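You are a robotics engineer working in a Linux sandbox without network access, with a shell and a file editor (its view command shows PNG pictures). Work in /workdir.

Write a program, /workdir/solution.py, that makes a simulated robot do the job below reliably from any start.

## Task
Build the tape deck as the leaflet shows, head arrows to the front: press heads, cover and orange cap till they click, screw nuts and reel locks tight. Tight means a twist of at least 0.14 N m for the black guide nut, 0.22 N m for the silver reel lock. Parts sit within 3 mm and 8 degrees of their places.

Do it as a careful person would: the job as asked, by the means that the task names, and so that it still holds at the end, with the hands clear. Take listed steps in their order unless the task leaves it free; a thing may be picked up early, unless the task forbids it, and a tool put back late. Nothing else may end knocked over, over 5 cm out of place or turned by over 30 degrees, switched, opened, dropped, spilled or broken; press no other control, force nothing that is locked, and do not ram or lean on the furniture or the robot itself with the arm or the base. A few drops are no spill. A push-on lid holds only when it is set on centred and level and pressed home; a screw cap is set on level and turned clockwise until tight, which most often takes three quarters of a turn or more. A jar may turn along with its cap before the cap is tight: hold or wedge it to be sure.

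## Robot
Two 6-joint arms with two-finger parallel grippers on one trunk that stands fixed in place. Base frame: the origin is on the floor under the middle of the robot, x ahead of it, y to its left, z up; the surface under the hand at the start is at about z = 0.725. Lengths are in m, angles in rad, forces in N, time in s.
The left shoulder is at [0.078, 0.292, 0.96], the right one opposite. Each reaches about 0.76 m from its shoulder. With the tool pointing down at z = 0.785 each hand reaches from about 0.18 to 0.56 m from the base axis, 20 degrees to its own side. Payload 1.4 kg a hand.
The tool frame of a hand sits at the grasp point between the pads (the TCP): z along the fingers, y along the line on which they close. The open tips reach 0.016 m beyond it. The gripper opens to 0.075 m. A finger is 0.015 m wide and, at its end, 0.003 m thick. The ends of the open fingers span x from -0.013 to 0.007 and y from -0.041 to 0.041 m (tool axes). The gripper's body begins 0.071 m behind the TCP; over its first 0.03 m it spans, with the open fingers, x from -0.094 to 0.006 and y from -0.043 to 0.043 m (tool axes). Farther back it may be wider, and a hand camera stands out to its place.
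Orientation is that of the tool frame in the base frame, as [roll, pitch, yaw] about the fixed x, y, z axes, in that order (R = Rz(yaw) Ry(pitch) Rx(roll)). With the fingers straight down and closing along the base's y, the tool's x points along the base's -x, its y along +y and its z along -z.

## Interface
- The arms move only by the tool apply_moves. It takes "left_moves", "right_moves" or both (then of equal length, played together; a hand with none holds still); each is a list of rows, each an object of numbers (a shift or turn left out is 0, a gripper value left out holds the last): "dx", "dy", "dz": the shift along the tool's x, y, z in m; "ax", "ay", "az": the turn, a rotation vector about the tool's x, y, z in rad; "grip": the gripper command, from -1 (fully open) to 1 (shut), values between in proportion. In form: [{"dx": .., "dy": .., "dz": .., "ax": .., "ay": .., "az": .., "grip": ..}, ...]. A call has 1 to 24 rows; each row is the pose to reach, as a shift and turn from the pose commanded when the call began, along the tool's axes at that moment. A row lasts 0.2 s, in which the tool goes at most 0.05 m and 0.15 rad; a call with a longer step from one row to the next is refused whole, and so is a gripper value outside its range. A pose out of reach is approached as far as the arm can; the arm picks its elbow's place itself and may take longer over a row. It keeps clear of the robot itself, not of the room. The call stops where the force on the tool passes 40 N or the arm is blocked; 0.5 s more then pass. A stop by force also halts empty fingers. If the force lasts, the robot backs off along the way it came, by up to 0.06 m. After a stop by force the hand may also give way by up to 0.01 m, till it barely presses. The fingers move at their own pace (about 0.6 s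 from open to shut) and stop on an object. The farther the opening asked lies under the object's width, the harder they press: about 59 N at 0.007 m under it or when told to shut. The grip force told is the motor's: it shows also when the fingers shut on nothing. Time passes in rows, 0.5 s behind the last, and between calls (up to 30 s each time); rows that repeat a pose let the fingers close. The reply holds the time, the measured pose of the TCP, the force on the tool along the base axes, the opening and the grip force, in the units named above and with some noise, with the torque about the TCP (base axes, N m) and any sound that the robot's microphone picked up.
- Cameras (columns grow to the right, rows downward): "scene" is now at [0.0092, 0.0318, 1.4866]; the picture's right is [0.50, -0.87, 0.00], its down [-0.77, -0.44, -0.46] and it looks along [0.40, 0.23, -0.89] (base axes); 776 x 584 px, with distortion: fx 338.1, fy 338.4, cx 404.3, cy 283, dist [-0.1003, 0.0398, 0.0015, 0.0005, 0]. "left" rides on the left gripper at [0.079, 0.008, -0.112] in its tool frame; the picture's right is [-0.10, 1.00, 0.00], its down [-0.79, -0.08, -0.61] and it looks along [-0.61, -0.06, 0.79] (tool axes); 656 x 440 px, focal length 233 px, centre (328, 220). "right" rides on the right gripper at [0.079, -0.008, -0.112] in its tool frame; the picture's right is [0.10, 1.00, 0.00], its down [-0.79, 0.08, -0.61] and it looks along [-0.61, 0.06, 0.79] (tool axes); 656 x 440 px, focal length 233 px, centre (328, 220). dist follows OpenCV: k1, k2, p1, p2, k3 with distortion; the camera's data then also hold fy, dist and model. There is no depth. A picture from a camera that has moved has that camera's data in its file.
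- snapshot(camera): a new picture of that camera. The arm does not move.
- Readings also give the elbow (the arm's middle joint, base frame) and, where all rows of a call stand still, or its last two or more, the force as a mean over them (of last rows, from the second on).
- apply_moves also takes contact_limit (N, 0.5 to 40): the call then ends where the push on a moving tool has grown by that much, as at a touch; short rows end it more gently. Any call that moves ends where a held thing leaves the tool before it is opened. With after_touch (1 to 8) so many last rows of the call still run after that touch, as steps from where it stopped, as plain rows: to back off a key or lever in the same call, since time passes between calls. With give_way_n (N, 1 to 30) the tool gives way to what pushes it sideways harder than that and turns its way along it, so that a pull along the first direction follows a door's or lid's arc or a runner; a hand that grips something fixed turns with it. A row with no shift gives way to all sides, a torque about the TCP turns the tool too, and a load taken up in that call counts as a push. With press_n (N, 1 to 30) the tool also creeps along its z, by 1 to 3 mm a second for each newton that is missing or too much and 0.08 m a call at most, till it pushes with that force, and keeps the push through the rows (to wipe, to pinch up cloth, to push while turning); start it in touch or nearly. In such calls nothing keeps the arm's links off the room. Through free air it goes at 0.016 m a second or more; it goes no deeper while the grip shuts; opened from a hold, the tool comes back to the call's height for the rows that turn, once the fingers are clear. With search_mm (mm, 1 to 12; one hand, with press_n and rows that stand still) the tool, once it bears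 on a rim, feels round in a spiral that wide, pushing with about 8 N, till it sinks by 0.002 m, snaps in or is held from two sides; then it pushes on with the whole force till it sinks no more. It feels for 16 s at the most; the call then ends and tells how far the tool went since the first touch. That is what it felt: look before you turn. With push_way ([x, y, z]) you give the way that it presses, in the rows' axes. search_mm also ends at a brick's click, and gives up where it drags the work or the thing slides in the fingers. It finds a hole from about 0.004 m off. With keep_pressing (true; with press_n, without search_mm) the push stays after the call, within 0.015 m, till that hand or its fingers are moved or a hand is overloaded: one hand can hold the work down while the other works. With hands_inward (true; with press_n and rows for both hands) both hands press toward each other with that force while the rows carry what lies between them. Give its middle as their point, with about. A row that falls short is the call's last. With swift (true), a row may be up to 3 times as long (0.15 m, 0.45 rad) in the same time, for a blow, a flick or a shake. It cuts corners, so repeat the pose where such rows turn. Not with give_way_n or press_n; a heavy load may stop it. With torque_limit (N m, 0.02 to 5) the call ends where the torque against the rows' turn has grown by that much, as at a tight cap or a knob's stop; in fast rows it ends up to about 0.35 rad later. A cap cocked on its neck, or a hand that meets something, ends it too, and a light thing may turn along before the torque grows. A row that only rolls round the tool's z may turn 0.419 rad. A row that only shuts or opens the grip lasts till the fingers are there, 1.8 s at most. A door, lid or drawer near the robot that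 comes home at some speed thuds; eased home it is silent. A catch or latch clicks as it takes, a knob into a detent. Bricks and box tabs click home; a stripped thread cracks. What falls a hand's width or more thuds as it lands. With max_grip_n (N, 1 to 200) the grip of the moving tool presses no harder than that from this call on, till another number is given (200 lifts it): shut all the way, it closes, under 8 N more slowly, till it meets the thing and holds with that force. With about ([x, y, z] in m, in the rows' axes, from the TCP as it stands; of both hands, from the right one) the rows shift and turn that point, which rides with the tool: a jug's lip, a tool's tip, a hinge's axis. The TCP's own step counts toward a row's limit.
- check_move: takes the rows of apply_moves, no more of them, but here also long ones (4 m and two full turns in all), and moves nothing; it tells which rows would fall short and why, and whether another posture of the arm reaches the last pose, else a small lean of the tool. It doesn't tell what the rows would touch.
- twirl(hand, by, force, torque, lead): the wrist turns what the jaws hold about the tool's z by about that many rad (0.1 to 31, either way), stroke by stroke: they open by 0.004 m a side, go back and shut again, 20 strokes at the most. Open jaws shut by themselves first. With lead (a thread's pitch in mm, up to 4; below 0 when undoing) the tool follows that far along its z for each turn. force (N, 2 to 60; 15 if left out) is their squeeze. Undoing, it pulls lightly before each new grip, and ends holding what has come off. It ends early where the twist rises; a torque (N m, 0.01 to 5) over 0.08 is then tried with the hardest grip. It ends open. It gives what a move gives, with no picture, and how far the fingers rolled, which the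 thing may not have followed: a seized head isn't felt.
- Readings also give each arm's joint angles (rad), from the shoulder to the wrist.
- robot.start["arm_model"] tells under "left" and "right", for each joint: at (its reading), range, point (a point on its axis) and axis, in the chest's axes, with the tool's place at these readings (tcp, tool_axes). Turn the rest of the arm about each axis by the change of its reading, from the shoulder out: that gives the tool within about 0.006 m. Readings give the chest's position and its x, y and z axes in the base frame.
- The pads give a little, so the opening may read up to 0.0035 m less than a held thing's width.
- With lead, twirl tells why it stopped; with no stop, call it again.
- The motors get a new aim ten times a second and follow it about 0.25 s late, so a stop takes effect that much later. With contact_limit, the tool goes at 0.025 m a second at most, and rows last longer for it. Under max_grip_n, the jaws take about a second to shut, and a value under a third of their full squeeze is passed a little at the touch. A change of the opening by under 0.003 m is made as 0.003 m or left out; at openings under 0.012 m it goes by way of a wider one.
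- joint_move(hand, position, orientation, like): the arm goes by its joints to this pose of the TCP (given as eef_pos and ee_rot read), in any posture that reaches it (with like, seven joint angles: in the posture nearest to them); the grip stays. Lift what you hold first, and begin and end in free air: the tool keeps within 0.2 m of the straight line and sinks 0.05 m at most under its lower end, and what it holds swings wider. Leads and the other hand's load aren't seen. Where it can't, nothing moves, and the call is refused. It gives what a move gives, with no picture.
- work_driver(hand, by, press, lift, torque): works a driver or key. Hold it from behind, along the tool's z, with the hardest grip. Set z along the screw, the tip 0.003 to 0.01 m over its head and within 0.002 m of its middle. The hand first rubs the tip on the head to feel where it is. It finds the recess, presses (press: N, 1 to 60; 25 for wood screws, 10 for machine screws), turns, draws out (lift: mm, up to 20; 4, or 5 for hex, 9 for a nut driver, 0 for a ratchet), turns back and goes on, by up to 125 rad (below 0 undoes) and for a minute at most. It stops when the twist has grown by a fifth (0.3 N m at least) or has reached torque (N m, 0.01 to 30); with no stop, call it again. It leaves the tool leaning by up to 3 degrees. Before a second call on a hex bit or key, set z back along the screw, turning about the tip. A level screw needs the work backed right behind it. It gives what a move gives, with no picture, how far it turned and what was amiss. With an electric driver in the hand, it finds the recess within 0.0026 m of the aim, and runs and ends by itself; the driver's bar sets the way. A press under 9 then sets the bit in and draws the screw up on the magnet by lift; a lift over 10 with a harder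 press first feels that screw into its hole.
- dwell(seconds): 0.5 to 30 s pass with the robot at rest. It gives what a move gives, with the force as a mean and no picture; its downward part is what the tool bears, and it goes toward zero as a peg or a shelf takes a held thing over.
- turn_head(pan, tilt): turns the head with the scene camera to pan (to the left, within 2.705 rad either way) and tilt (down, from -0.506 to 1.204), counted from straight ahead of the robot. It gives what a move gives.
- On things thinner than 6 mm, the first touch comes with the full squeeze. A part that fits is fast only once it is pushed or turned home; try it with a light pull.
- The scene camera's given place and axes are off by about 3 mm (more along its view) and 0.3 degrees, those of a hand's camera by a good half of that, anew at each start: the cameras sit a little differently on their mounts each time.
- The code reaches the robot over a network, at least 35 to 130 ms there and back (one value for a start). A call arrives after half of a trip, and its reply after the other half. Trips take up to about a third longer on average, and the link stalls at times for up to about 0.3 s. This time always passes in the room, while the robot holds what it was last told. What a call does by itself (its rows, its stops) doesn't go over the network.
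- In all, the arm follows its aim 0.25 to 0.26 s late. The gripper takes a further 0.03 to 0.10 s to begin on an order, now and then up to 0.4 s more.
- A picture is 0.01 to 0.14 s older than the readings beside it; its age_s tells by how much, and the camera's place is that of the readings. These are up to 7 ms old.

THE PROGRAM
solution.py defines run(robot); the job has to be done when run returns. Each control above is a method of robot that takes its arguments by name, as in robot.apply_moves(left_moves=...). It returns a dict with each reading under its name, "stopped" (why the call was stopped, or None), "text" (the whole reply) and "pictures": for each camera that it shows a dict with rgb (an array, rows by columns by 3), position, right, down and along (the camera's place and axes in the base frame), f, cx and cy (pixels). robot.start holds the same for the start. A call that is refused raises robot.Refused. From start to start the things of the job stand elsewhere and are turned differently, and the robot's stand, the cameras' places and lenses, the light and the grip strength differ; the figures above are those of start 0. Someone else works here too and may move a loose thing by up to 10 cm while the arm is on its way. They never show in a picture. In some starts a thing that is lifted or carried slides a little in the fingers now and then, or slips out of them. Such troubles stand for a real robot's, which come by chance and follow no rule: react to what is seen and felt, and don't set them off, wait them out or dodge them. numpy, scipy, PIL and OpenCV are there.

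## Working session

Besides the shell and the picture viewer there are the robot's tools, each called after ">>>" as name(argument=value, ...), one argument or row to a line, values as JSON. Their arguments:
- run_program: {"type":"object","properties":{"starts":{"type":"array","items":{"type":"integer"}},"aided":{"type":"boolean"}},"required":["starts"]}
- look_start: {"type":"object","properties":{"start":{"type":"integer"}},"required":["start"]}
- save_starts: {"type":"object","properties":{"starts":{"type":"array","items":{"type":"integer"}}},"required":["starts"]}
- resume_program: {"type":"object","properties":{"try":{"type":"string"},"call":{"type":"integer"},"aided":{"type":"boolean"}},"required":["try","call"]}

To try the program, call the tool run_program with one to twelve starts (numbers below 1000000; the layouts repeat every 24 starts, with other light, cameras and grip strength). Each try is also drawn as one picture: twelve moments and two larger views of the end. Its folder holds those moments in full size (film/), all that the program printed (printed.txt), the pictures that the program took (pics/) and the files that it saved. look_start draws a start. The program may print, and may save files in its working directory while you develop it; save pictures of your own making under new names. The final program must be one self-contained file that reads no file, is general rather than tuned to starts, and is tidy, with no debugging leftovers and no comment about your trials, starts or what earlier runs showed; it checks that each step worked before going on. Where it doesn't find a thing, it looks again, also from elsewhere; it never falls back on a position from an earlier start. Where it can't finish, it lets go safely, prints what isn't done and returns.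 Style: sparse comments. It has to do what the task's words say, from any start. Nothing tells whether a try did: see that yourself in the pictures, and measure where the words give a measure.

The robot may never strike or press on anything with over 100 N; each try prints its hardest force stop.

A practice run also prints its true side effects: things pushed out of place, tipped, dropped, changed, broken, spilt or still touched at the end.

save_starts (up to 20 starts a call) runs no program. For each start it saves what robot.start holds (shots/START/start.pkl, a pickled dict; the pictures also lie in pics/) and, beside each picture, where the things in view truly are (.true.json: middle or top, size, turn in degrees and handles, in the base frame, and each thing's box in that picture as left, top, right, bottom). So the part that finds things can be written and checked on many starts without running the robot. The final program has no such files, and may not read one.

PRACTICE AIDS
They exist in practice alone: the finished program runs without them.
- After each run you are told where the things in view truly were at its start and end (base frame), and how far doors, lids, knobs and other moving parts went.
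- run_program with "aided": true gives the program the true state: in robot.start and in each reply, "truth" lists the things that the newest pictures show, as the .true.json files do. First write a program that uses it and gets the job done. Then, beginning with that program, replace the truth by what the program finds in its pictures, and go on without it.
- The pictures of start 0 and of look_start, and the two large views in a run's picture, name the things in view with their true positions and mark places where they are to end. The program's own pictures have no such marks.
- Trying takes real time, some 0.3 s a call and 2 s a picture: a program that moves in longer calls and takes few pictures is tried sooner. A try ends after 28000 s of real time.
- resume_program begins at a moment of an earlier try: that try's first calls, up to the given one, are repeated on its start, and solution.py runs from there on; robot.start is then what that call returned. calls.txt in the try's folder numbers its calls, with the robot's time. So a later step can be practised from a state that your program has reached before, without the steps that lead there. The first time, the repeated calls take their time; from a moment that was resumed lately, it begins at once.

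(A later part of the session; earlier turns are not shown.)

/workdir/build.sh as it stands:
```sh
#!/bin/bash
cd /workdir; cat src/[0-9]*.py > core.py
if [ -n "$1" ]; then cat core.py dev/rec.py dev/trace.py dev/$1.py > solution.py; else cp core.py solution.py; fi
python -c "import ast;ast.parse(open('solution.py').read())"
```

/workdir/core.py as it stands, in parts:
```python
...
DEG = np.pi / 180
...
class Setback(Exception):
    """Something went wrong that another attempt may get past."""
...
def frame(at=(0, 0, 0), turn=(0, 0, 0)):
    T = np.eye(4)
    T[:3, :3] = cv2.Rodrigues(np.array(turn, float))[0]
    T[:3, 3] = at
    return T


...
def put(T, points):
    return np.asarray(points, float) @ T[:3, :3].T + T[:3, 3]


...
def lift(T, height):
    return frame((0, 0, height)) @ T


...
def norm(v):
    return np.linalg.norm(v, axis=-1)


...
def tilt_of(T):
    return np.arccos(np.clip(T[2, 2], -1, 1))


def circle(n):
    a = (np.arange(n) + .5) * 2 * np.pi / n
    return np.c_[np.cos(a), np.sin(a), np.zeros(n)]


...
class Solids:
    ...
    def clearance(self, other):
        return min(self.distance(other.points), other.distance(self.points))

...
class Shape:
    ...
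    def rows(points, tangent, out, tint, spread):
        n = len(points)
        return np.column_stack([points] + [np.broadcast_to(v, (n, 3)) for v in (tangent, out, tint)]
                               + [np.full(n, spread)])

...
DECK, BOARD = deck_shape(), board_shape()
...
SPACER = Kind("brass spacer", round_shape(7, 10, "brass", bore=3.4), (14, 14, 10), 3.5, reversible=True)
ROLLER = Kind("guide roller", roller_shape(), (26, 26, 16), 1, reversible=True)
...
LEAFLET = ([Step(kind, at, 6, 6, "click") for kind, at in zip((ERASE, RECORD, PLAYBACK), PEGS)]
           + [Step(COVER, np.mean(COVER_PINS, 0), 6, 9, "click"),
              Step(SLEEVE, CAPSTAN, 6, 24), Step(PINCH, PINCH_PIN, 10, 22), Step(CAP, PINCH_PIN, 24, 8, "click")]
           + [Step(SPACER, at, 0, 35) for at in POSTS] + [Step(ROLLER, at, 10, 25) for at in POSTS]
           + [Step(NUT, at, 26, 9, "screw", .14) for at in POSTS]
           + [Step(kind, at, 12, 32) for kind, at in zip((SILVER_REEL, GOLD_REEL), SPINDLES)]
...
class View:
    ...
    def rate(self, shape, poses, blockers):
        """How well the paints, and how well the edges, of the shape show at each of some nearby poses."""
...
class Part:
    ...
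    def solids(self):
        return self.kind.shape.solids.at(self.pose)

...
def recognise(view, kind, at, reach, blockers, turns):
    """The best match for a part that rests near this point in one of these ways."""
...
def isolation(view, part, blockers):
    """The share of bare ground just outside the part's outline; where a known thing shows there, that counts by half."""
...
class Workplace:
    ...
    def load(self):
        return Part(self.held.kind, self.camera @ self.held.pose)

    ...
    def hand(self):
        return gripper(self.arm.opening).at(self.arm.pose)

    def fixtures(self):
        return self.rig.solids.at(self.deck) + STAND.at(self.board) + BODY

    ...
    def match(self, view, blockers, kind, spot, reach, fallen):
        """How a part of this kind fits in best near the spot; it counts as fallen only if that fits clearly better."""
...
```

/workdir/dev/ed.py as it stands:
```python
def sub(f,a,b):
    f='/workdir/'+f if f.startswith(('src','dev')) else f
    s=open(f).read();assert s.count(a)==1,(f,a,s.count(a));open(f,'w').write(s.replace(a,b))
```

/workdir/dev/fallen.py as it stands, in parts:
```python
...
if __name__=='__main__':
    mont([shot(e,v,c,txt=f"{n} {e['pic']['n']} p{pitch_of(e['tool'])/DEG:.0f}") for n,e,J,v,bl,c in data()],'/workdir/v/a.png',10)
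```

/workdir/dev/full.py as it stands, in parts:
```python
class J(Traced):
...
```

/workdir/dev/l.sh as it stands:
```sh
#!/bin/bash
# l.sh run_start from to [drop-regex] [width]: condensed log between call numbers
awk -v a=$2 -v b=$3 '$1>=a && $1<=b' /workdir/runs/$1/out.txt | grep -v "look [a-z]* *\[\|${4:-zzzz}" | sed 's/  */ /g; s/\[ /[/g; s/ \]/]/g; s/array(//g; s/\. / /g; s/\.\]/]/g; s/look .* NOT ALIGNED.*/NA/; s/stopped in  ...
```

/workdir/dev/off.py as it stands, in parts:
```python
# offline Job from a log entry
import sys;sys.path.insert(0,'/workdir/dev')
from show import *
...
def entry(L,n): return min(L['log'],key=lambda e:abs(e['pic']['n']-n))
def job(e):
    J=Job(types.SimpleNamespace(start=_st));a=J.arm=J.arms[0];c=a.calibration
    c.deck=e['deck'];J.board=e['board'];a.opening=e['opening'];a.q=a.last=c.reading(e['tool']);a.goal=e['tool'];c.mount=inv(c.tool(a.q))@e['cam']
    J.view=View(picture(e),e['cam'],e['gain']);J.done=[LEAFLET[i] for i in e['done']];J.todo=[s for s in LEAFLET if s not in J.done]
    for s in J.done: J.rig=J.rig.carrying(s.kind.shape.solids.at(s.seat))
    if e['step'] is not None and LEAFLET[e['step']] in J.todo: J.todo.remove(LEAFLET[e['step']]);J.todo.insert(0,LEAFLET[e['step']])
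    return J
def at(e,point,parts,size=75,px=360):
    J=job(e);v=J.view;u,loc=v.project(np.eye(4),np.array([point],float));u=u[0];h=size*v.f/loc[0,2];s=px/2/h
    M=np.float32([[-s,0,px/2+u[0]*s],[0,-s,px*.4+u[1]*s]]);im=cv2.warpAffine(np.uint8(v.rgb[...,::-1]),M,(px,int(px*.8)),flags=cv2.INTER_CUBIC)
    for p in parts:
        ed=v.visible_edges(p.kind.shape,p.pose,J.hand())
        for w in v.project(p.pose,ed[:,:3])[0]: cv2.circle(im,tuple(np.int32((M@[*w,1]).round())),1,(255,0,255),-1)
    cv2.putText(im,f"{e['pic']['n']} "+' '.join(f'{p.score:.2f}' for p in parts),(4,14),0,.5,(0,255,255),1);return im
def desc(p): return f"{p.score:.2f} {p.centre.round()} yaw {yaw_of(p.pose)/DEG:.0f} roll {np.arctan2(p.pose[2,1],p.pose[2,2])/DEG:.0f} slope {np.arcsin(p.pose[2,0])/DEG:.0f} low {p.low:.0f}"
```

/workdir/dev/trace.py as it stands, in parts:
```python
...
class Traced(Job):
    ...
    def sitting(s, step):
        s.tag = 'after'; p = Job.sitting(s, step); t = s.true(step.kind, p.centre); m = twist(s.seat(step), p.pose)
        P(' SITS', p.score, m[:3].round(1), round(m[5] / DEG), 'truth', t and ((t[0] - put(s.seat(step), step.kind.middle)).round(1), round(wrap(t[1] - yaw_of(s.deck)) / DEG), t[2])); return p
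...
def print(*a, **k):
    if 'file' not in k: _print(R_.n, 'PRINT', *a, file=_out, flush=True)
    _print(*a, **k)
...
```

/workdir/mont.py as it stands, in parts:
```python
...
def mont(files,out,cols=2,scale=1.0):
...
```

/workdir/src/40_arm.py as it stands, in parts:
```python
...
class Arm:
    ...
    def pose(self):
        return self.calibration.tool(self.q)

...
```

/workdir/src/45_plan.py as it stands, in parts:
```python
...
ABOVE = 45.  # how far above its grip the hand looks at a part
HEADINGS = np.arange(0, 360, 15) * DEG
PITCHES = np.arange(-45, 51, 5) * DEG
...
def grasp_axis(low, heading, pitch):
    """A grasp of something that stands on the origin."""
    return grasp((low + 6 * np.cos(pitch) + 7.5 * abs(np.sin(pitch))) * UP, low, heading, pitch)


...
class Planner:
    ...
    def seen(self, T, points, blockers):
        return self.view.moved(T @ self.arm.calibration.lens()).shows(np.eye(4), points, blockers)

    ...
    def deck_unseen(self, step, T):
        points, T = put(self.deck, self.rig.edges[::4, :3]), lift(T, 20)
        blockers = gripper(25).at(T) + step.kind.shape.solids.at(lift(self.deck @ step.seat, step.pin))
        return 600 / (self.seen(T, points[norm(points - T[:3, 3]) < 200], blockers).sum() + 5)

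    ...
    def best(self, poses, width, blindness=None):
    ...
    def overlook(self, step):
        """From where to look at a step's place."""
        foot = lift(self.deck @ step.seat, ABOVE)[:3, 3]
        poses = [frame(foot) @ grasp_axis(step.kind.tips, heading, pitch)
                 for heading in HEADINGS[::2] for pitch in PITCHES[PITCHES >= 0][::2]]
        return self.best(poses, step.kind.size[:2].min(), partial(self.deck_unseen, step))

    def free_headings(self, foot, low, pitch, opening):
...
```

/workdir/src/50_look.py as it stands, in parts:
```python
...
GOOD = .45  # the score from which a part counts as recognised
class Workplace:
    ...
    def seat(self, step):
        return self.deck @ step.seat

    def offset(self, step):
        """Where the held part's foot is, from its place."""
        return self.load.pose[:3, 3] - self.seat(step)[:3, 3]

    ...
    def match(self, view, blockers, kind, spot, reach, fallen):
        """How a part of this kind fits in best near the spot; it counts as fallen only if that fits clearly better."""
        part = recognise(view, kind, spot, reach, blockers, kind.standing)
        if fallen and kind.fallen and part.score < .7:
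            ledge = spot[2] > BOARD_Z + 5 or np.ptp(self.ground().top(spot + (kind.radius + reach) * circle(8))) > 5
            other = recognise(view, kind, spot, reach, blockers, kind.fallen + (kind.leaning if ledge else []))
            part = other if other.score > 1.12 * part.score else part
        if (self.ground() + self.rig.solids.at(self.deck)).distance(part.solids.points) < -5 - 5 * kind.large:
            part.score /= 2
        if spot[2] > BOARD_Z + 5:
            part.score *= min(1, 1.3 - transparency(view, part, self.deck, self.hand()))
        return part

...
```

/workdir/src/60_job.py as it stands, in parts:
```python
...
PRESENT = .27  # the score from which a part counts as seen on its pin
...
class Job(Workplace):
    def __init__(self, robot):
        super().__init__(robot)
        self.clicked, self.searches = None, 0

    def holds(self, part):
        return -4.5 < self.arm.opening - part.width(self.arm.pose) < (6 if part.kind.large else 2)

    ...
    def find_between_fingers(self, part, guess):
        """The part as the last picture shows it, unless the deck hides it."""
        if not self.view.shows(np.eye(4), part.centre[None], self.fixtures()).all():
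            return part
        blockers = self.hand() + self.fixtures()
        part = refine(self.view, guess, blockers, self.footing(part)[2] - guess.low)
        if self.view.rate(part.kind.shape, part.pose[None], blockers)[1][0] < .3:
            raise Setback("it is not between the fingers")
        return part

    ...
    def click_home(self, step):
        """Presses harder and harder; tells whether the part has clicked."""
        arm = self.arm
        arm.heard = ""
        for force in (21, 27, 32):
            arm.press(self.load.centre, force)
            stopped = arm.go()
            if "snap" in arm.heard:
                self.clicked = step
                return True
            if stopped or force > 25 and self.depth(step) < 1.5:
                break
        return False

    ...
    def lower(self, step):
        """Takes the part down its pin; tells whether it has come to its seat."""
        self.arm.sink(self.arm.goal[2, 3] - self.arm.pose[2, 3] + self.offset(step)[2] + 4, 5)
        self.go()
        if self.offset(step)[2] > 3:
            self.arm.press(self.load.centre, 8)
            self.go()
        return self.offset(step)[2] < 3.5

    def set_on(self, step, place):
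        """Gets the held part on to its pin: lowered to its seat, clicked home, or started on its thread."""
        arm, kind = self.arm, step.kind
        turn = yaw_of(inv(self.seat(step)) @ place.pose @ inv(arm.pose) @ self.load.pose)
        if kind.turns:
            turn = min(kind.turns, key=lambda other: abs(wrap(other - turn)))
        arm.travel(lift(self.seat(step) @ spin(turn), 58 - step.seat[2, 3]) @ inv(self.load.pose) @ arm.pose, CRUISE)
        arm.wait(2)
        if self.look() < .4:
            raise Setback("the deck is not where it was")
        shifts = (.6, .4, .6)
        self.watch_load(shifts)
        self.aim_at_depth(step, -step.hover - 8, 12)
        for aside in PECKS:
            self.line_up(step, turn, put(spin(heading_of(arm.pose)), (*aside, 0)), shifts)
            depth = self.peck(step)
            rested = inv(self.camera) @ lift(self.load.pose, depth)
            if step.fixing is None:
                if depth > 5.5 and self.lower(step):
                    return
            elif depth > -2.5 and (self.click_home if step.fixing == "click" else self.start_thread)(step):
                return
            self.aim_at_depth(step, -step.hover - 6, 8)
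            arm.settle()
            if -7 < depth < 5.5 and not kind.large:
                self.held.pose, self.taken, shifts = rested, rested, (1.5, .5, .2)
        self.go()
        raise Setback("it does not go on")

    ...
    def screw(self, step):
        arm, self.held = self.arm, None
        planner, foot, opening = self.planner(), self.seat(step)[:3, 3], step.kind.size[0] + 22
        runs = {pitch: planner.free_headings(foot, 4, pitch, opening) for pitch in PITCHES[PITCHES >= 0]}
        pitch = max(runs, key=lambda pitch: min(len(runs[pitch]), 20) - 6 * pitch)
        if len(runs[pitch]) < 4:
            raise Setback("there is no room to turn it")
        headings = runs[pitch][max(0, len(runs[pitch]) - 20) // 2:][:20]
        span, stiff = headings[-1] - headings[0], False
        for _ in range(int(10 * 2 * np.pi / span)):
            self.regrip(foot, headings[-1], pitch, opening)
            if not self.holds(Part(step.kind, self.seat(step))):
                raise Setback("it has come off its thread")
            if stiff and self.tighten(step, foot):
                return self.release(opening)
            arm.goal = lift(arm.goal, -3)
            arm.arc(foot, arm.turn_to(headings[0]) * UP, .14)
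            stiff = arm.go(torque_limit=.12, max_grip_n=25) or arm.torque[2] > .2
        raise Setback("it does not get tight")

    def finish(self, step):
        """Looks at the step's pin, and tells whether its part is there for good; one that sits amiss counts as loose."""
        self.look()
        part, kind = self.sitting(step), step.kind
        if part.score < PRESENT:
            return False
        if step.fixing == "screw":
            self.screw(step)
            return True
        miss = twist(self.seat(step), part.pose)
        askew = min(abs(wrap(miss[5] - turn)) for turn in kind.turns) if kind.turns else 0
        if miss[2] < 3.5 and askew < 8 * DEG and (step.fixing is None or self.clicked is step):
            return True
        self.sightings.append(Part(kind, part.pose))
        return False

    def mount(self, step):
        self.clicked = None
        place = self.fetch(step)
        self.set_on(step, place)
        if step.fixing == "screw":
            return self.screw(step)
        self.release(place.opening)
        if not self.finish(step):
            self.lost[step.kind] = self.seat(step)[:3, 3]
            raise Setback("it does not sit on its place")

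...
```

```bash
cd /workdir; dev/l.sh 020_start5 285 356 'load\|SITS' 130 | head -34; echo; dev/l.sh 020_start7 596 650 'zz' 150 | tail -22; echo;  dev/l.sh 020_start23 205 316 'zz' 130 | grep -v "load" | head -30
```

```text
286 between 0.04 t-e [79.8 -120.3 64.2] tilt 0/57 miss [-4.2 -1.8 -10.4]
289 between 0.04 t-e [81.4 -120 61.6] tilt 0/57 miss [-6.5 -0.9 -7.6]
291 between 0.04 t-e [80 -119 63.7] tilt 0/56 miss [-3.6 -1.6 -10]
293 between 0.04 t-e [77.8 -119.1 67] tilt 0/57 miss [-4.4 -2.5 -13.4]
295 between 0.04 t-e [79.9 -117.9 64.2] tilt 0/57 miss [-0.6 -0.2 -11]
296 !! apply the force on the tool passed its limit at 40 N (the reading 
296 PRINT guide roller:  the force on the tool passed its limit at 40 N (the readings are from after the stop); the commanded pose
296 RESUME
304 inspect None at [361 521 740] was 0.40 
307 inspect None at [394 -113 738] was 0.40 
307 GIVEUP 0.49 [577 -268 736] 0
307 GIVEUP 0.41 [576 -303 735] 0
310x 310 inspect None at [464 -110 732] was 0.36 
310 GIVEUP 0.33 [674 -46 754] 41
310 GIVEUP 0.32 [630 -112 730] 0
310 GIVEUP 0.29 [718 -105 733] 0
310 GIVEUP 0.27 [694 -45 733] 0
310 GIVEUP 0.27 [731 -126 731] 0
310 GIVEUP 0.27 [648 -190 732] 0
312x 312 inspect None at [417 -108 733] was 0.27 
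312 GIVEUP 0.26 [668 -107 733] 0
312 GIVEUP 0.18 [648 -195 733] 0
314x 318x 329x 337x 342x 342 SURVEY ['guide roller'] gold reel 0.91 [609 -5 748] t0; silve reel 0.90 [608 531 748] t0; reel lock 0.95 [459 586 744] t0; gui
344 inspect 0.68 moved [-0.9 -1.5 0.4] t-e [1.7 1.6 -0.1] tilt 90/90 
344 plan False [272 676 738] pitch 50 take 26 44 [71 40 35 -115 -32 -33] place 32 44 [41 51 23 -44 -29 40]
346x 346 feel 725.0 corr [0 0 0] tips -0.0 Fz 9.2 mount [0.1 1.3 2.1] base [-0.01 -1.22]
346 between 0.81 t-e [0.5 2.1 -0.7] tilt 90/90 miss [0.7 3 2.6]
348x 348 between 0.79 t-e [1.7 1.9 -0.1] tilt 90/90 miss [-1.3 4.1 2.3]
350x 350 between 0.8 t-e [2.5 2.1 -0.3] tilt 90/90 miss [-0.8 0.4 -1.1]
352x 352 picked 24.1 tips 2.77
352 SETDOWN
356 Traceback (most recent call last):
356 PRINT lf.fetch(step)
356 END 829.2 198.41

606x 606 feel 737.0 corr [-0.2 0.3 -0.6] tips 0.08 Fz 1.8 mount [-0.2 -1.2 1.1] base [0.22 -0.64]
606 between 0.72 t-e [0.6 1.2 0.6] tilt 0/0 miss [-5.1 4.3 3.5]
608x 608 between 0.85 t-e [0.1 1.6 0.6] tilt 0/0 miss [-1.4 1.6 -7.1]
610x 610 between 0.83 t-e [-0 1.2 0.7] tilt 0/0 miss [-1.3 0.5 -4.2]
612x 612 between 0.85 t-e [0.1 1.5 0.6] tilt 0/1 miss [-0.4 0.7 -2.7]
614x 614 load 0.73 ch [-0.2 0.7 -0.2] t-e [0.5 0.6 0.2] tilt 0/1
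614 picked 30.0 tips 5.76
617 load 0.51 ch [-0 0.1 0] t-e [-0.6 0.4 0] tilt 1/1 off [-3.6 -1.4 18]
619 load 0.51 ch [0 0 -0] t-e [-1 -0.4 0.4] tilt 1/1 off [-1.1 2.4 11.6]
621 load 0.54 ch [-0.1 0 -0] t-e [-0.4 -0.1 0.2] tilt 1/0 off [0.4 1.1 14.8]
623 load 0.5 ch [0 -0 -0] t-e [-0.3 0.2 -0.2] tilt 1/0 off [-0.7 0.8 15.2]
625 load 0.55 ch [-0 -0 0] t-e [-0.8 -0.1 -0.4] tilt 1/0 off [0.9 1.1 18.4]
627 load 0.52 ch [0.1 -0 0] t-e [-0.7 0.1 -0.4] tilt 1/0 off [-1.3 -0.1 14.4]
629 load 0.53 ch [-0.1 0 -0] t-e [-0.6 0.1 -0.5] tilt 1/0 off [0.6 -1.1 17.5]
630 PECK 6 [0 0] depth 2.54 off [-0.6 -1] F [1.8 0.5 2.4] t-e [-0.6 0.1 -0.5] tilt 1/0
632 !! apply the force on the tool passed its limit at 40 N (the reading 
632 PRINT silver reel lock:  the force on the tool passed its limit at 40 N (the readings are from after the stop); the commanded pose is now the meas
632 RESUME
637 SITS 0.73 [0.3 0.5 7.1] 0 truth ([0., -0., 7]), -77, 0)
639 stroke M -0.05 F [4.2 -0.7 -0.1] from -31 to 77 pads [0.8 0.3 10.5] 31.2
644 stroke M 0.07 F [-12.9 2.4 0.2] from -113 to 77 pads [1.2 -0.6 10.4] 30.6
649 stroke M 0.12 F [9.6 -1.8 1.4] from -112 to 77 pads [0.6 1 9.9] 30.9

206 PECK 4 [0 0] depth 1.49 off [0.3 -0.6] F [2.9 1.5 2.1] tilt 0
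207 !! apply {'heard': 'snap'}
207 CLICK True 1 'snap' [-0.9 0.2 0.5]
209 SITS 0.84 [0 0.1 -0.1] 0 truth None
209 == 7 brass spacer clock 389.8 cpu 43
211 inspect 0.71 moved [2 7.1 -0.1] t-e [1.8 -2 0] tilt 0/0 
211 plan True [389 44 730] pitch 40 take 22 32 [-43 32 43 -118 10 12] place 47 32 [-1 61 -32 -72 1 -1]
213x 213 feel 725.0 corr [0.2 -0.4 0.8] tips -0.08 Fz 9.5 mount [0.2 0.8 -1.4] base [0.01 -1.7]
213 between 0.31 t-e [2.6 -1.5 -1.1] tilt 0/0 miss [-0.2 0.7 5]
215x 215 between 0.26 t-e [2.1 -2 -1.1] tilt 0/0 miss [0.8 0 0.2]
217 picked 13.0 tips 4.14
232 PECK 6 [0 0] depth -0.88 off [0.5 0.4] F [1.4 0.2 4.5] t-e [0.6 1 -1.4] tilt 2/0
245 PECK 6 [0 0] depth 8.43 off [-0.1 -0.4] F [2.5 0.3 0.5] t-e [-1.2 0.9 -0.9] tilt 2/0
246 lowered True [0.4 -0.7 0.6] [0.5 0.7 0.2]
248 SITS 0.11 [-0 -0 0.7] 0 truth ([0.3, 1.2, 0]), 70, 0)
248 PRINT brass spacer: it does not sit on its place
248 RESUME
252 SITS 0.03 [-0 -0 20.3] 0 truth ([0.3, 1.2, 0]), 70, 0)
255x 255 inspect 0.74 moved [-0.3 2.2 0] t-e [-0.9 -5.4 -0] tilt 0/0 
255 plan True [222 354 730] pitch 40 take 48 32 [-12 15 72 -80 42 106] place 51 32 [-1 61 -33 -72 1 -1]
257x 257 feel 725.0 corr [0 -0 -0.1] tips 0.01 Fz 21.9 mount [0.3 1 -1.5] base [0.05 -1.65]
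257 between 0.74 t-e [-2 -3.6 -0.6] tilt 0/0 miss [1.2 -2 4.5]
259x 259 between 0.72 t-e [-1.2 -4 -0.8] tilt 0/0 miss [-2 -0.1 -0.5]
261 picked 13.3 tips 4.57
275 PECK 5 [0 0] depth 4.87 off [1.2 -0.7] F [1.1 -0.4 1] t-e [-3.1 0.8 0.2] tilt 1/0
282 PECK 3 [0 0] depth 8.91 off [0.1 -0.9] F [-10.1 -0.2 0.3] t-e [-2.2 1.2 -0.5] tilt 1/0
284 lowered False [0.8 -0.5 10.3] [-4.7 0.4 0.1]
287 PECK 1 [1.2 -0.1] depth 8.01 off [0.6 -0.3] F [1.3 0.5 1.1] t-e [-1.7 0.7 -0.4] tilt 1/0
289 lowered False [0.3 -0.6 12.9] [-7.1 -0.5 -1.9]
296 PECK 3 [-1.2 0.1] depth 6.48 off [0.2 -1] F [1.6 1.3 1.2] t-e [-1.7 0.8 -0.8] tilt 1/0
```

```bash
cd /workdir; dev/l.sh 020_start5 270 286 'load' 130 | tail -7; cat > /tmp/h2.py <<'E'
import sys;sys.path.insert(0,'/workdir/dev')
from off import *
ims=[]
L=load('020_start23')
for n in (213,248,252):
    e=entry(L,n);J=job(e);st=LEAFLET[7];p=J.sitting(st) if n>220 else J.match(J.view,J.hand(),SPACER,np.array([389,44,725.]),10,False)
    print(n,p.score,J.view.rate(SPACER.shape,p.pose[None],J.hand()))
    ims.append(at(e,p.centre,[],30,400))
L=load('020_start5')
for n in (282,284,295):
    e=entry(L,n);ims.append(at(e,put(e['tool'],(0,0,10 if n>283 else 55)),[],60,400))
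mont(ims,'/workdir/v/a.png',3)
E
python /tmp/h2.py
```

```text
273 between 0.36 t-e [-7.4 4.7 -3.4] tilt 90/54 miss [1.4 -2 -3]
275 between 0.43 t-e [-8.6 2.9 -2.2] tilt 90/54 miss [2.4 1 -3.3]
277 between 0.39 t-e [-5 1.9 -7.8] tilt 90/56 miss [-4.7 1.9 -5.2]
280 between 0.04 t-e [80.9 -123.3 63.3] tilt 0/54 miss [1.4 -0.6 -2.1]
282 between 0.04 t-e [79.2 -121.2 65.1] tilt 0/55 miss [1.3 -2.1 -6.3]
284 between 0.04 t-e [79.3 -120.8 65] tilt 0/57 miss [-0.5 -0.7 -11.1]
286 between 0.04 t-e [79.8 -120.3 64.2] tilt 0/57 miss [-4.2 -1.8 -10.4]
213 0.27058078056296464 (array([0.32]), array([0.74]))
248 0.10929583964264879 (array([0.4]), array([0.43]))
252 0.030781037978441006 (array([0.07]), array([0.29]))
```

View /workdir/v/a.png

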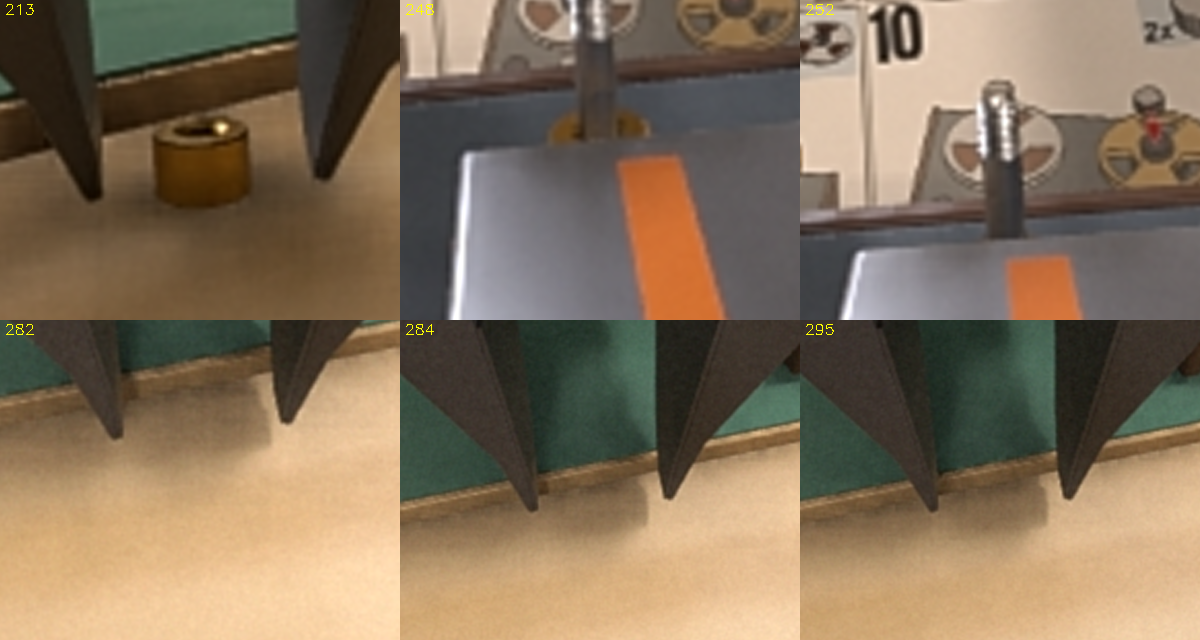

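```bash
cd /workdir; a=$(grep "== 10" runs/020_start5/out.txt | cut -d' ' -f1); dev/l.sh 020_start5 $a 274 'load' 130 | tail -7; cat > /tmp/h2.py <<'E'
import sys;sys.path.insert(0,'/workdir/dev')
from off import *
ims=[]
L=load('020_start5')
for e in L['log']:
    n=e['pic']['n']
    if not 266<n<279: continue
    J=job(e);t=[t for t in e['truth'] if 'roller' in t['name'] and t['tilt']>45];c=np.array([352,523,738.]);b=J.hand()+J.fixtures()
    p=J.match(J.view,b,ROLLER,np.array([352,523,725.]),12,True);q=recognise(J.view,ROLLER,np.array([352,523,725.]),12,b,ROLLER.fallen)
    print(n,desc(p),'|',desc(q),J.view.rate(ROLLER.shape,q.pose[None],b),isolation(J.view,q,b),t[0]['centre'] if t else '')
    ims.append(at(e,c,[p],40,300))
mont(ims,'/workdir/v/a.png',5)
E
python /tmp/h2.py
```

```text
262 feel 725.0 corr [0 0 0] tips 6.95 Fz 8.0 mount [0.2 1.4 2.1] base [0 -1.2]
262 between 0.45 t-e [-7.6 -1 -1.8] tilt 90/54 miss [2.5 -3 -5.2]
264 between 0.46 t-e [-7.9 0.5 -2.1] tilt 90/55 miss [0.5 -1.1 -6.2]
266 between 0.42 t-e [-7 1.3 -3.5] tilt 90/55 miss [-0.7 -0.6 -5.5]
268 between 0.43 t-e [-7.2 2.9 -3.1] tilt 90/54 miss [0.3 -1 -4.6]
271 between 0.37 t-e [-6.4 3 -5.5] tilt 90/55 miss [-1.7 -0.1 -3.2]
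273 between 0.36 t-e [-7.4 4.7 -3.4] tilt 90/54 miss [1.4 -2 -3]
268 0.48 [354. 519. 738.] yaw -179 roll -180 slope -90 low 725 | 0.48 [354. 519. 738.] yaw -179 roll -180 slope -90 low 725 (array([0.97]), array([0.58])) 0.94562453 [0.351, 0.525, 0.738]
271 0.53 [353. 520. 738.] yaw 178 roll 179 slope -90 low 725 | 0.53 [353. 520. 738.] yaw 178 roll 179 slope -90 low 725 (array([0.97]), array([0.62])) 0.9368048 [0.35, 0.525, 0.738]
273 0.46 [353. 520. 738.] yaw 179 roll 180 slope -90 low 725 | 0.46 [353. 520. 738.] yaw 179 roll 180 slope -90 low 725 (array([0.95]), array([0.57])) 0.90566176 [0.35, 0.525, 0.738]
275 0.51 [353. 519. 738.] yaw 179 roll -0 slope -90 low 725 | 0.51 [353. 519. 738.] yaw 179 roll -0 slope -90 low 725 (array([0.93]), array([0.62])) 0.9267222 [0.35, 0.525, 0.738]
277 0.49 [353. 521. 738.] yaw 177 roll -1 slope -90 low 726 | 0.49 [353. 521. 738.] yaw 177 roll -1 slope -90 low 726 (array([1.]), array([0.58])) 0.9761235 [0.35, 0.526, 0.738]
```

View /workdir/v/a.png

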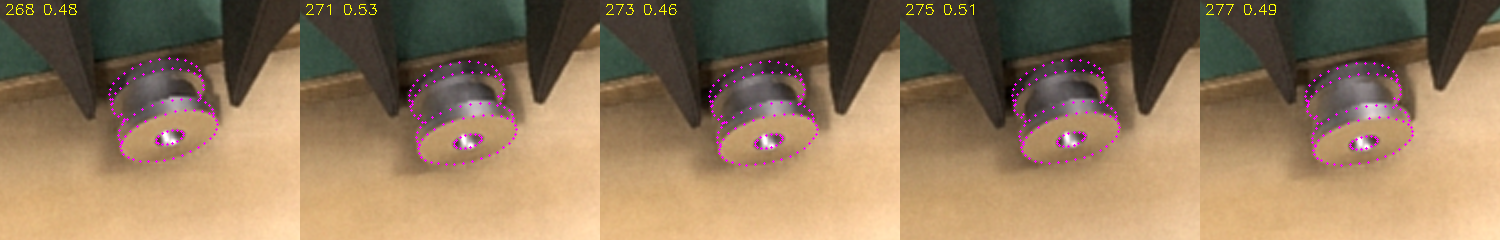

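```bash
cd /workdir; a=$(grep "== 10" runs/020_start5/out.txt | cut -d' ' -f1); dev/l.sh 020_start5 $a 261 'load\|SITS' 130 | tail -5; cat > /tmp/h2.py <<'E'
import sys;sys.path.insert(0,'/workdir/dev')
from off import *
import glob,os
ims=[]
for r in ('020_start5','020_start2','020_start15','019_start5','019_start2','019_start15','019_start6','019_start22'):
  L=load(r)
  for e in L['log']:
    n=e['pic']['n']
    if e['tag']!='above' or e['step'] not in (9,10): continue
    t=[t for t in e['truth'] or [] if t['name']=='guide roller' and 20<t['tilt']<160];D=[t for t in e['truth'] or [] if 'deck' in t['name']]
    if not t: continue
    c=np.array(t[0]['centre'])*1e3
    if norm(c-put(e['tool'],(0,0,0)))>80: continue
    J=job(e);b=J.hand()+J.fixtures();s=np.array([*c[:2],725.])
    R=[recognise(J.view,ROLLER,s,12,b,x) for x in (ROLLER.standing,ROLLER.fallen,ROLLER.leaning)]
    print(r,n,'true',c.round(),t[0]['tilt'],' | '.join(f'{p.score:.2f} {(p.centre-c).round()} t{tilt_of(p.pose)/DEG:.0f} gap {BOARD.solids.at(J.board).clearance(p.solids):.0f}' for p in R))
    ims.append(at(e,c,[max(R,key=lambda p:p.score)],35,250))
mont(ims[:18],'/workdir/v/a.png',6)
E
python /tmp/h2.py
```

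```text
258 == 10 guide roller clock 525.1 cpu 85
260 inspect 0.40 moved [0.6 -0.6 -0.6] t-e [-7.1 -2.2 -1.6] tilt 90/55 
260 plan False [361 521 740] pitch 0 take 37 38 [33 48 4 -51 -0 -42] place 29 44 [50 35 56 -140 7 5]
020_start5 260 true [351. 525. 738.] 90 0.23 [ 6. -8. -5.] t0 gap 5 | 0.36 [ 3. -6. -0.] t90 gap 13 | 0.38 [10. -2.  2.] t54 gap -1
020_start5 344 true [270. 683. 738.] 90 0.00 [ 0.  0. -5.] t0 gap 91 | 0.69 [ 2. -7.  0.] t90 gap 89 | 0.17 [ 1. -7. -0.] t52 gap 88
020_start2 251 true [348. 506. 738.] 90 0.20 [ 7. -6. -5.] t0 gap 5 | 0.48 [ 2. -2. -0.] t90 gap 13 | 0.39 [12. -0.  2.] t48 gap -1
020_start2 253 true [348. 506. 738.] 90 0.21 [14. -2. -4.] t0 gap -2 | 0.55 [ 0. -4. -0.] t90 gap 16 | 0.25 [ 7. -3.  0.] t50 gap 4
020_start15 254 true [347.  21. 738.] 90 0.16 [12. -5. -5.] t0 gap 6 | 0.52 [ 4. -4.  0.] t90 gap 18 | 0.25 [10. -5.  1.] t46 gap 6
019_start5 260 true [351. 525. 738.] 90 0.25 [ 4. -8. -5.] t0 gap 6 | 0.31 [ 5. -7. -0.] t90 gap 7 | 0.37 [ 1. -3.  3.] t41 gap 8
019_start5 263 true [351. 525. 738.] 90 0.21 [ 0. -4. -5.] t0 gap 10 | 0.49 [ 1. -3. -1.] t90 gap 13 | 0.25 [ 1. -8.  2.] t48 gap 6
019_start5 266 true [351. 525. 738.] 90 0.00 [ 0.  0. -5.] t0 gap 10 | 0.64 [ 2. -4.  1.] t90 gap 13 | 0.19 [5. 0. 3.] t39 gap 5
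019_start2 261 true [348. 506. 738.] 90 0.20 [ 5. -6. -5.] t0 gap 7 | 0.41 [ 2. -3. -0.] t90 gap 14 | 0.33 [10. -7.  4.] t45 gap 1
019_start2 263 true [348. 506. 738.] 90 0.09 [ 8. -2. -5.] t0 gap 4 | 0.56 [ 1. -2.  0.] t90 gap 14 | 0.24 [ 7. -1.  1.] t49 gap 4
019_start6 313 true [361.  47. 739.] 40 0.48 [-8. -0. -6.] t0 gap -2 | 0.26 [-5.  5. -1.] t90 gap -3 | 1.01 [-8.  1.  3.] t43 gap 2
019_start6 340 true [357.  44. 738.] 31 0.36 [-6. -0. -5.] t0 gap 0 | 0.23 [-8. -5. -0.] t90 gap 1 | 0.73 [-4. -0.  1.] t45 gap 2
019_start22 392 true [332. 567. 738.] 90 0.22 [ 7. 13. -5.] t0 gap 20 | 0.44 [-1.  6. -0.] t90 gap 25 | 0.35 [13. 12.  1.] t46 gap 10
019_start22 457 true [332. 567. 738.] 90 0.14 [-6. -2. -5.] t0 gap 33 | 0.53 [-3.  4. -0.] t90 gap 27 | 0.26 [-5.  9.  2.] t45 gap 31
```

View /workdir/v/a.png

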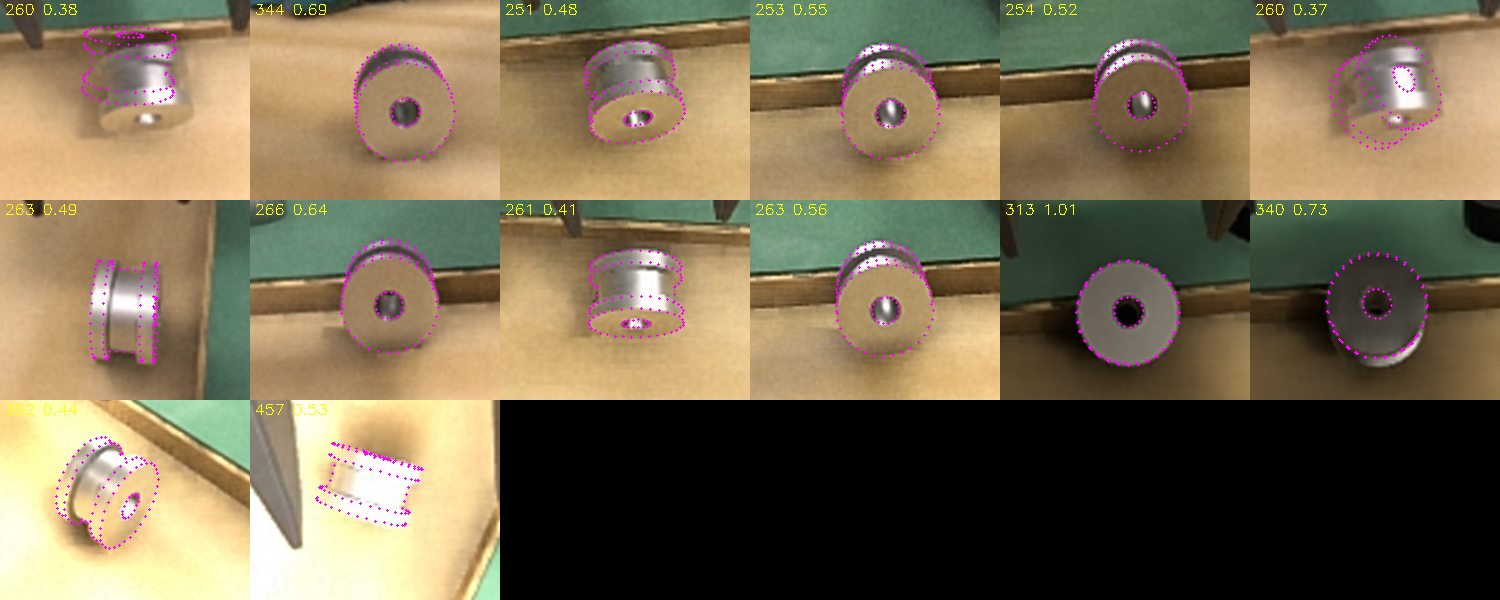

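```bash
cd /workdir; cat > /tmp/e6.py <<'E'
import sys,re;sys.path.insert(0,'/workdir/dev')
from ed import sub
J='src/60_job.py';L='src/50_look.py';P='src/45_plan.py';A='src/40_arm.py'
sub(L,'''            other = recognise(view, kind, spot, reach, blockers, kind.fallen + (kind.leaning if ledge else []))
            part = other if other.score > 1.12 * part.score else part
''','''            for turns, margin in ((kind.fallen, 1.12), (kind.leaning if ledge else [], 1.35)):
                other = recognise(view, kind, spot, reach, blockers, turns)
                part = other if other.score > margin * part.score else part
''')
sub(J,'''        if self.view.rate(part.kind.shape, part.pose[None], blockers)[1][0] < .3:''','''        if part.score < .1 or self.view.rate(part.kind.shape, part.pose[None], blockers)[1][0] < .3:''')
sub(J,'''        self.clicked, self.searches = None, 0
''','''        self.felt = None  # the step whose part has been felt to go on
        self.searches = 0
''')
sub(J,'''                self.clicked = step
''','')
sub(J,'''            if step.fixing is None:
                if depth > 5.5 and self.lower(step):
                    return
            elif depth > -2.5 and (self.click_home if step.fixing == "click" else self.start_thread)(step):
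                return
''','''            fix = {None: self.lower, "click": self.click_home, "screw": self.start_thread}[step.fixing]
            if depth > (-2.5 if step.fixing else 5.5) and fix(step):
                self.felt = step
                return
''')
sub(J,'''        return self.offset(step)[2] < 3.5
''','''        return self.offset(step)[2] < 3.5 and self.holds(self.load)
''')
sub(J,'''                raise Setback("it has come off its thread")''','''                self.felt = None
                raise Setback("it has come off its thread")''')
sub(J,'''        part, kind = self.sitting(step), step.kind
        if part.score < PRESENT:
            return False
        if step.fixing == "screw":
            self.screw(step)
            return True
''','''        part, kind, felt = self.sitting(step), step.kind, self.felt is step
        if step.fixing == "screw" and (felt or part.score > PRESENT):
            self.screw(step)
            return True
        if part.score < (GOOD if felt else PRESENT):
            return felt
''')
sub(J,'(step.fixing is None or self.clicked is step)','(felt or step.fixing is None)')
sub(J,'''        self.clicked = None
''','''        self.felt = None
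''')
sub(P,'''        foot = lift(self.deck @ step.seat, ABOVE)[:3, 3]
        poses = [frame(foot) @ grasp_axis(step.kind.tips, heading, pitch)
                 for heading in HEADINGS[::2] for pitch in PITCHES[PITCHES >= 0][::2]]
        return self.best(poses, step.kind.size[:2].min(), partial(self.deck_unseen, step))
''','''        seat = self.deck @ step.seat
        rim = put(seat, step.kind.size[1] / 2 * circle(8) + step.kind.middle)
        poses = [frame(seat[:3, 3]) @ grasp_axis(step.kind.tips + height, heading, pitch) for height in (ABOVE, 2 * ABOVE)
                 for heading in HEADINGS[::2] for pitch in PITCHES[PITCHES >= 0][::2]]
        return self.best(poses, step.kind.size[:2].min(), lambda T: self.deck_unseen(step, T) + .2 * (T[2, 3] - seat[2, 3])
                         + 80 * (~self.seen(T, rim, self.things)).mean())
''')
E
python /tmp/e6.py; ./build.sh; python - <<'E'
import sys;sys.path.insert(0,'/workdir/dev')
from off import *
L=load('020_start7')
for c in L['calls']:
    if 630<=c[0]<=633 and c[1]=='apply_moves':
        r=c[3];rows=c[2]['left_moves'];print(c[0],len(rows),[round(rows[-1][k],3) for k in ('dx','dy','dz','az')],r['left_eef_pos'],r['left_contact_force'],r['left_ft_torque'],np.round(np.array(r['left_joint angles'])/DEG),str(r['stopped'])[:30])
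        if c[0]==632: print(np.array([[w[k] for k in ('dx','dy','dz','az')] for w in rows])[:10]*(1e3,1e3,1e3,57))
E
grep -h "THREAD" runs/020_start1/out.txt runs/020_start7/out.txt | cut -c1-150;  grep -h "TIGHTEN" runs/020_start1/out.txt runs/020_start7/out.txt | cut -c1-150; grep " plan" runs/020_start7/out.txt | tail -1
```

```text
630 7 [0.005, -0.0, 0.013, 0.0] [0.5564, 0.181, 0.8559] [1.8, 0.5, 2.4] [0.0, 0.18, -0.01] [ 14.  55.   0.  52.  65. 105.  74.] None
631 22 [-0.007, 0.005, 0.001, 2.93] [0.5568, 0.1869, 0.8553] [-1.1, 0.1, -1.0] [0.17, 0.59, 0.08] [  12.   58.    0.   46.   75.   73. -102.] None
632 9 [-0.006, 0.002, -0.024, 0.133] [0.5595, 0.187, 0.8554] [8.2, -1.3, 3.2] [-0.2, -0.84, 0.08] [  12.   62.    0.   39.   81.   73. -107.] stopped in row 9 (left hand): 
[[  0.32   0.22   0.19   7.58]
 [ -0.65   0.44  -3.24   7.58]
 [ -1.62   0.65  -6.66   7.58]
 [ -2.59   0.87 -10.09   7.58]
 [ -3.56   1.08 -13.52   7.58]
 [ -4.53   1.29 -16.94   7.58]
 [ -5.51   1.5  -20.37   7.58]
 [ -6.48   1.71 -23.79   7.57]
 [ -6.48   1.71 -23.79   7.57]]
633 8 [-0.012, 0.004, -0.044, 0.011] [0.5848, 0.1818, 0.9026] [-6.0, 0.5, -3.4] [-0.15, -0.8, -0.05] [  12.   59.    0.   34.   80.   74. -109.] None
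264  THREAD True turned 120 [-2.6 -1.4  3.8] [(0.8378, -11.3)]
345  THREAD True turned 118 [-2.7  0.7  4.4] [(0.8401, -9.5)]
475  THREAD True turned 143 [ 0.1 -1.3  6.4] [(0.8489, -7.1), (0.8485, -8.4)]
562  THREAD False turned 0 [-1.3  0.9 25.9] [(0.8618, -3.3), (0.8655, -2.5)]
566  THREAD True turned 83 [ 0.6 -0.8  7.2] [(0.8494, -6.4)]
303  THREAD True turned 121 [-1.6 -1.5  5.4] [(0.8413, -10.6)]
386  THREAD True turned 128 [-1.3 -0.4  5.9] [(0.8446, -14.4)]
523  THREAD True turned 164 [-0.7 -1.2  7.7] [(0.8526, -3.5), (0.8536, -7.4)]
327  TIGHTEN True 11.14 [0.32, 0.28, 0.24, 0.24, 0.47] 52.7
411  TIGHTEN True 24.23 [0.15, 0.29, 0.2, 0.26, 0.21, 0.22, 0.26, 0.54] 50.3
539  TIGHTEN True 19.55 [0.11, 0.08, 0.18, 0.29, 0.35, 0.41, 0.52] 52.4
615  TIGHTEN True 25.43 [0.03, 0.21, 0.12, 0.22, 0.25, 0.31, 0.42, 0.5] 50.5
367  TIGHTEN True 15.64 [0.19, 0.22, 0.29, 0.26, 0.32, 0.37] 56.0
449  TIGHTEN True 11.06 [0.22, 0.31, 0.25, 0.26, 0.43] 56.3
544  TIGHTEN False 27.97 [0.04, 0.06, 0.06, 0.07, 0.08, 0.06, 0.07, 0.06] 55.5
600  TIGHTEN True 19.02 [0.15, 0.24, 0.29, 0.24, 0.38, 0.38, 0.56] 53.8
697  TIGHTEN False 28.11 [0.03, 0.07, 0.07, 0.06, 0.1, 0.07, 0.09, 0.09] 55.7
711  TIGHTEN True 10.9 [0.24, 0.25, 0.26, 0.3, 0.47] 56.2
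604  plan True [459. -57. 744.] pitch 15 take 20 49 [-43.  64. -34. -49.  -1.  -1.] place 59 49 [-13.  55. -36. -27.  14.  73.]
```

```bash
cd /workdir; sed -i 's/case = {.*}.get/case = {7: (70, 50), 11: (-35, 0), 12: (-27, 0), 22: (-45, 70), 1: (-70, 60)}.get/' dev/cov.py; ./build.sh cov; sed -i 's/^run(F)$/os.makedirs("\/tmp\/sm",exist_ok=True);run(F)/' dev/smoke.py; for n in 3 7; do python dev/smoke.py $n 2>&1 | tail -3 | cut -c1-150; done
```

```text
silver reel lock: it does not go on
failed []
todo 0
silver reel lock: force
failed []
todo 0
```

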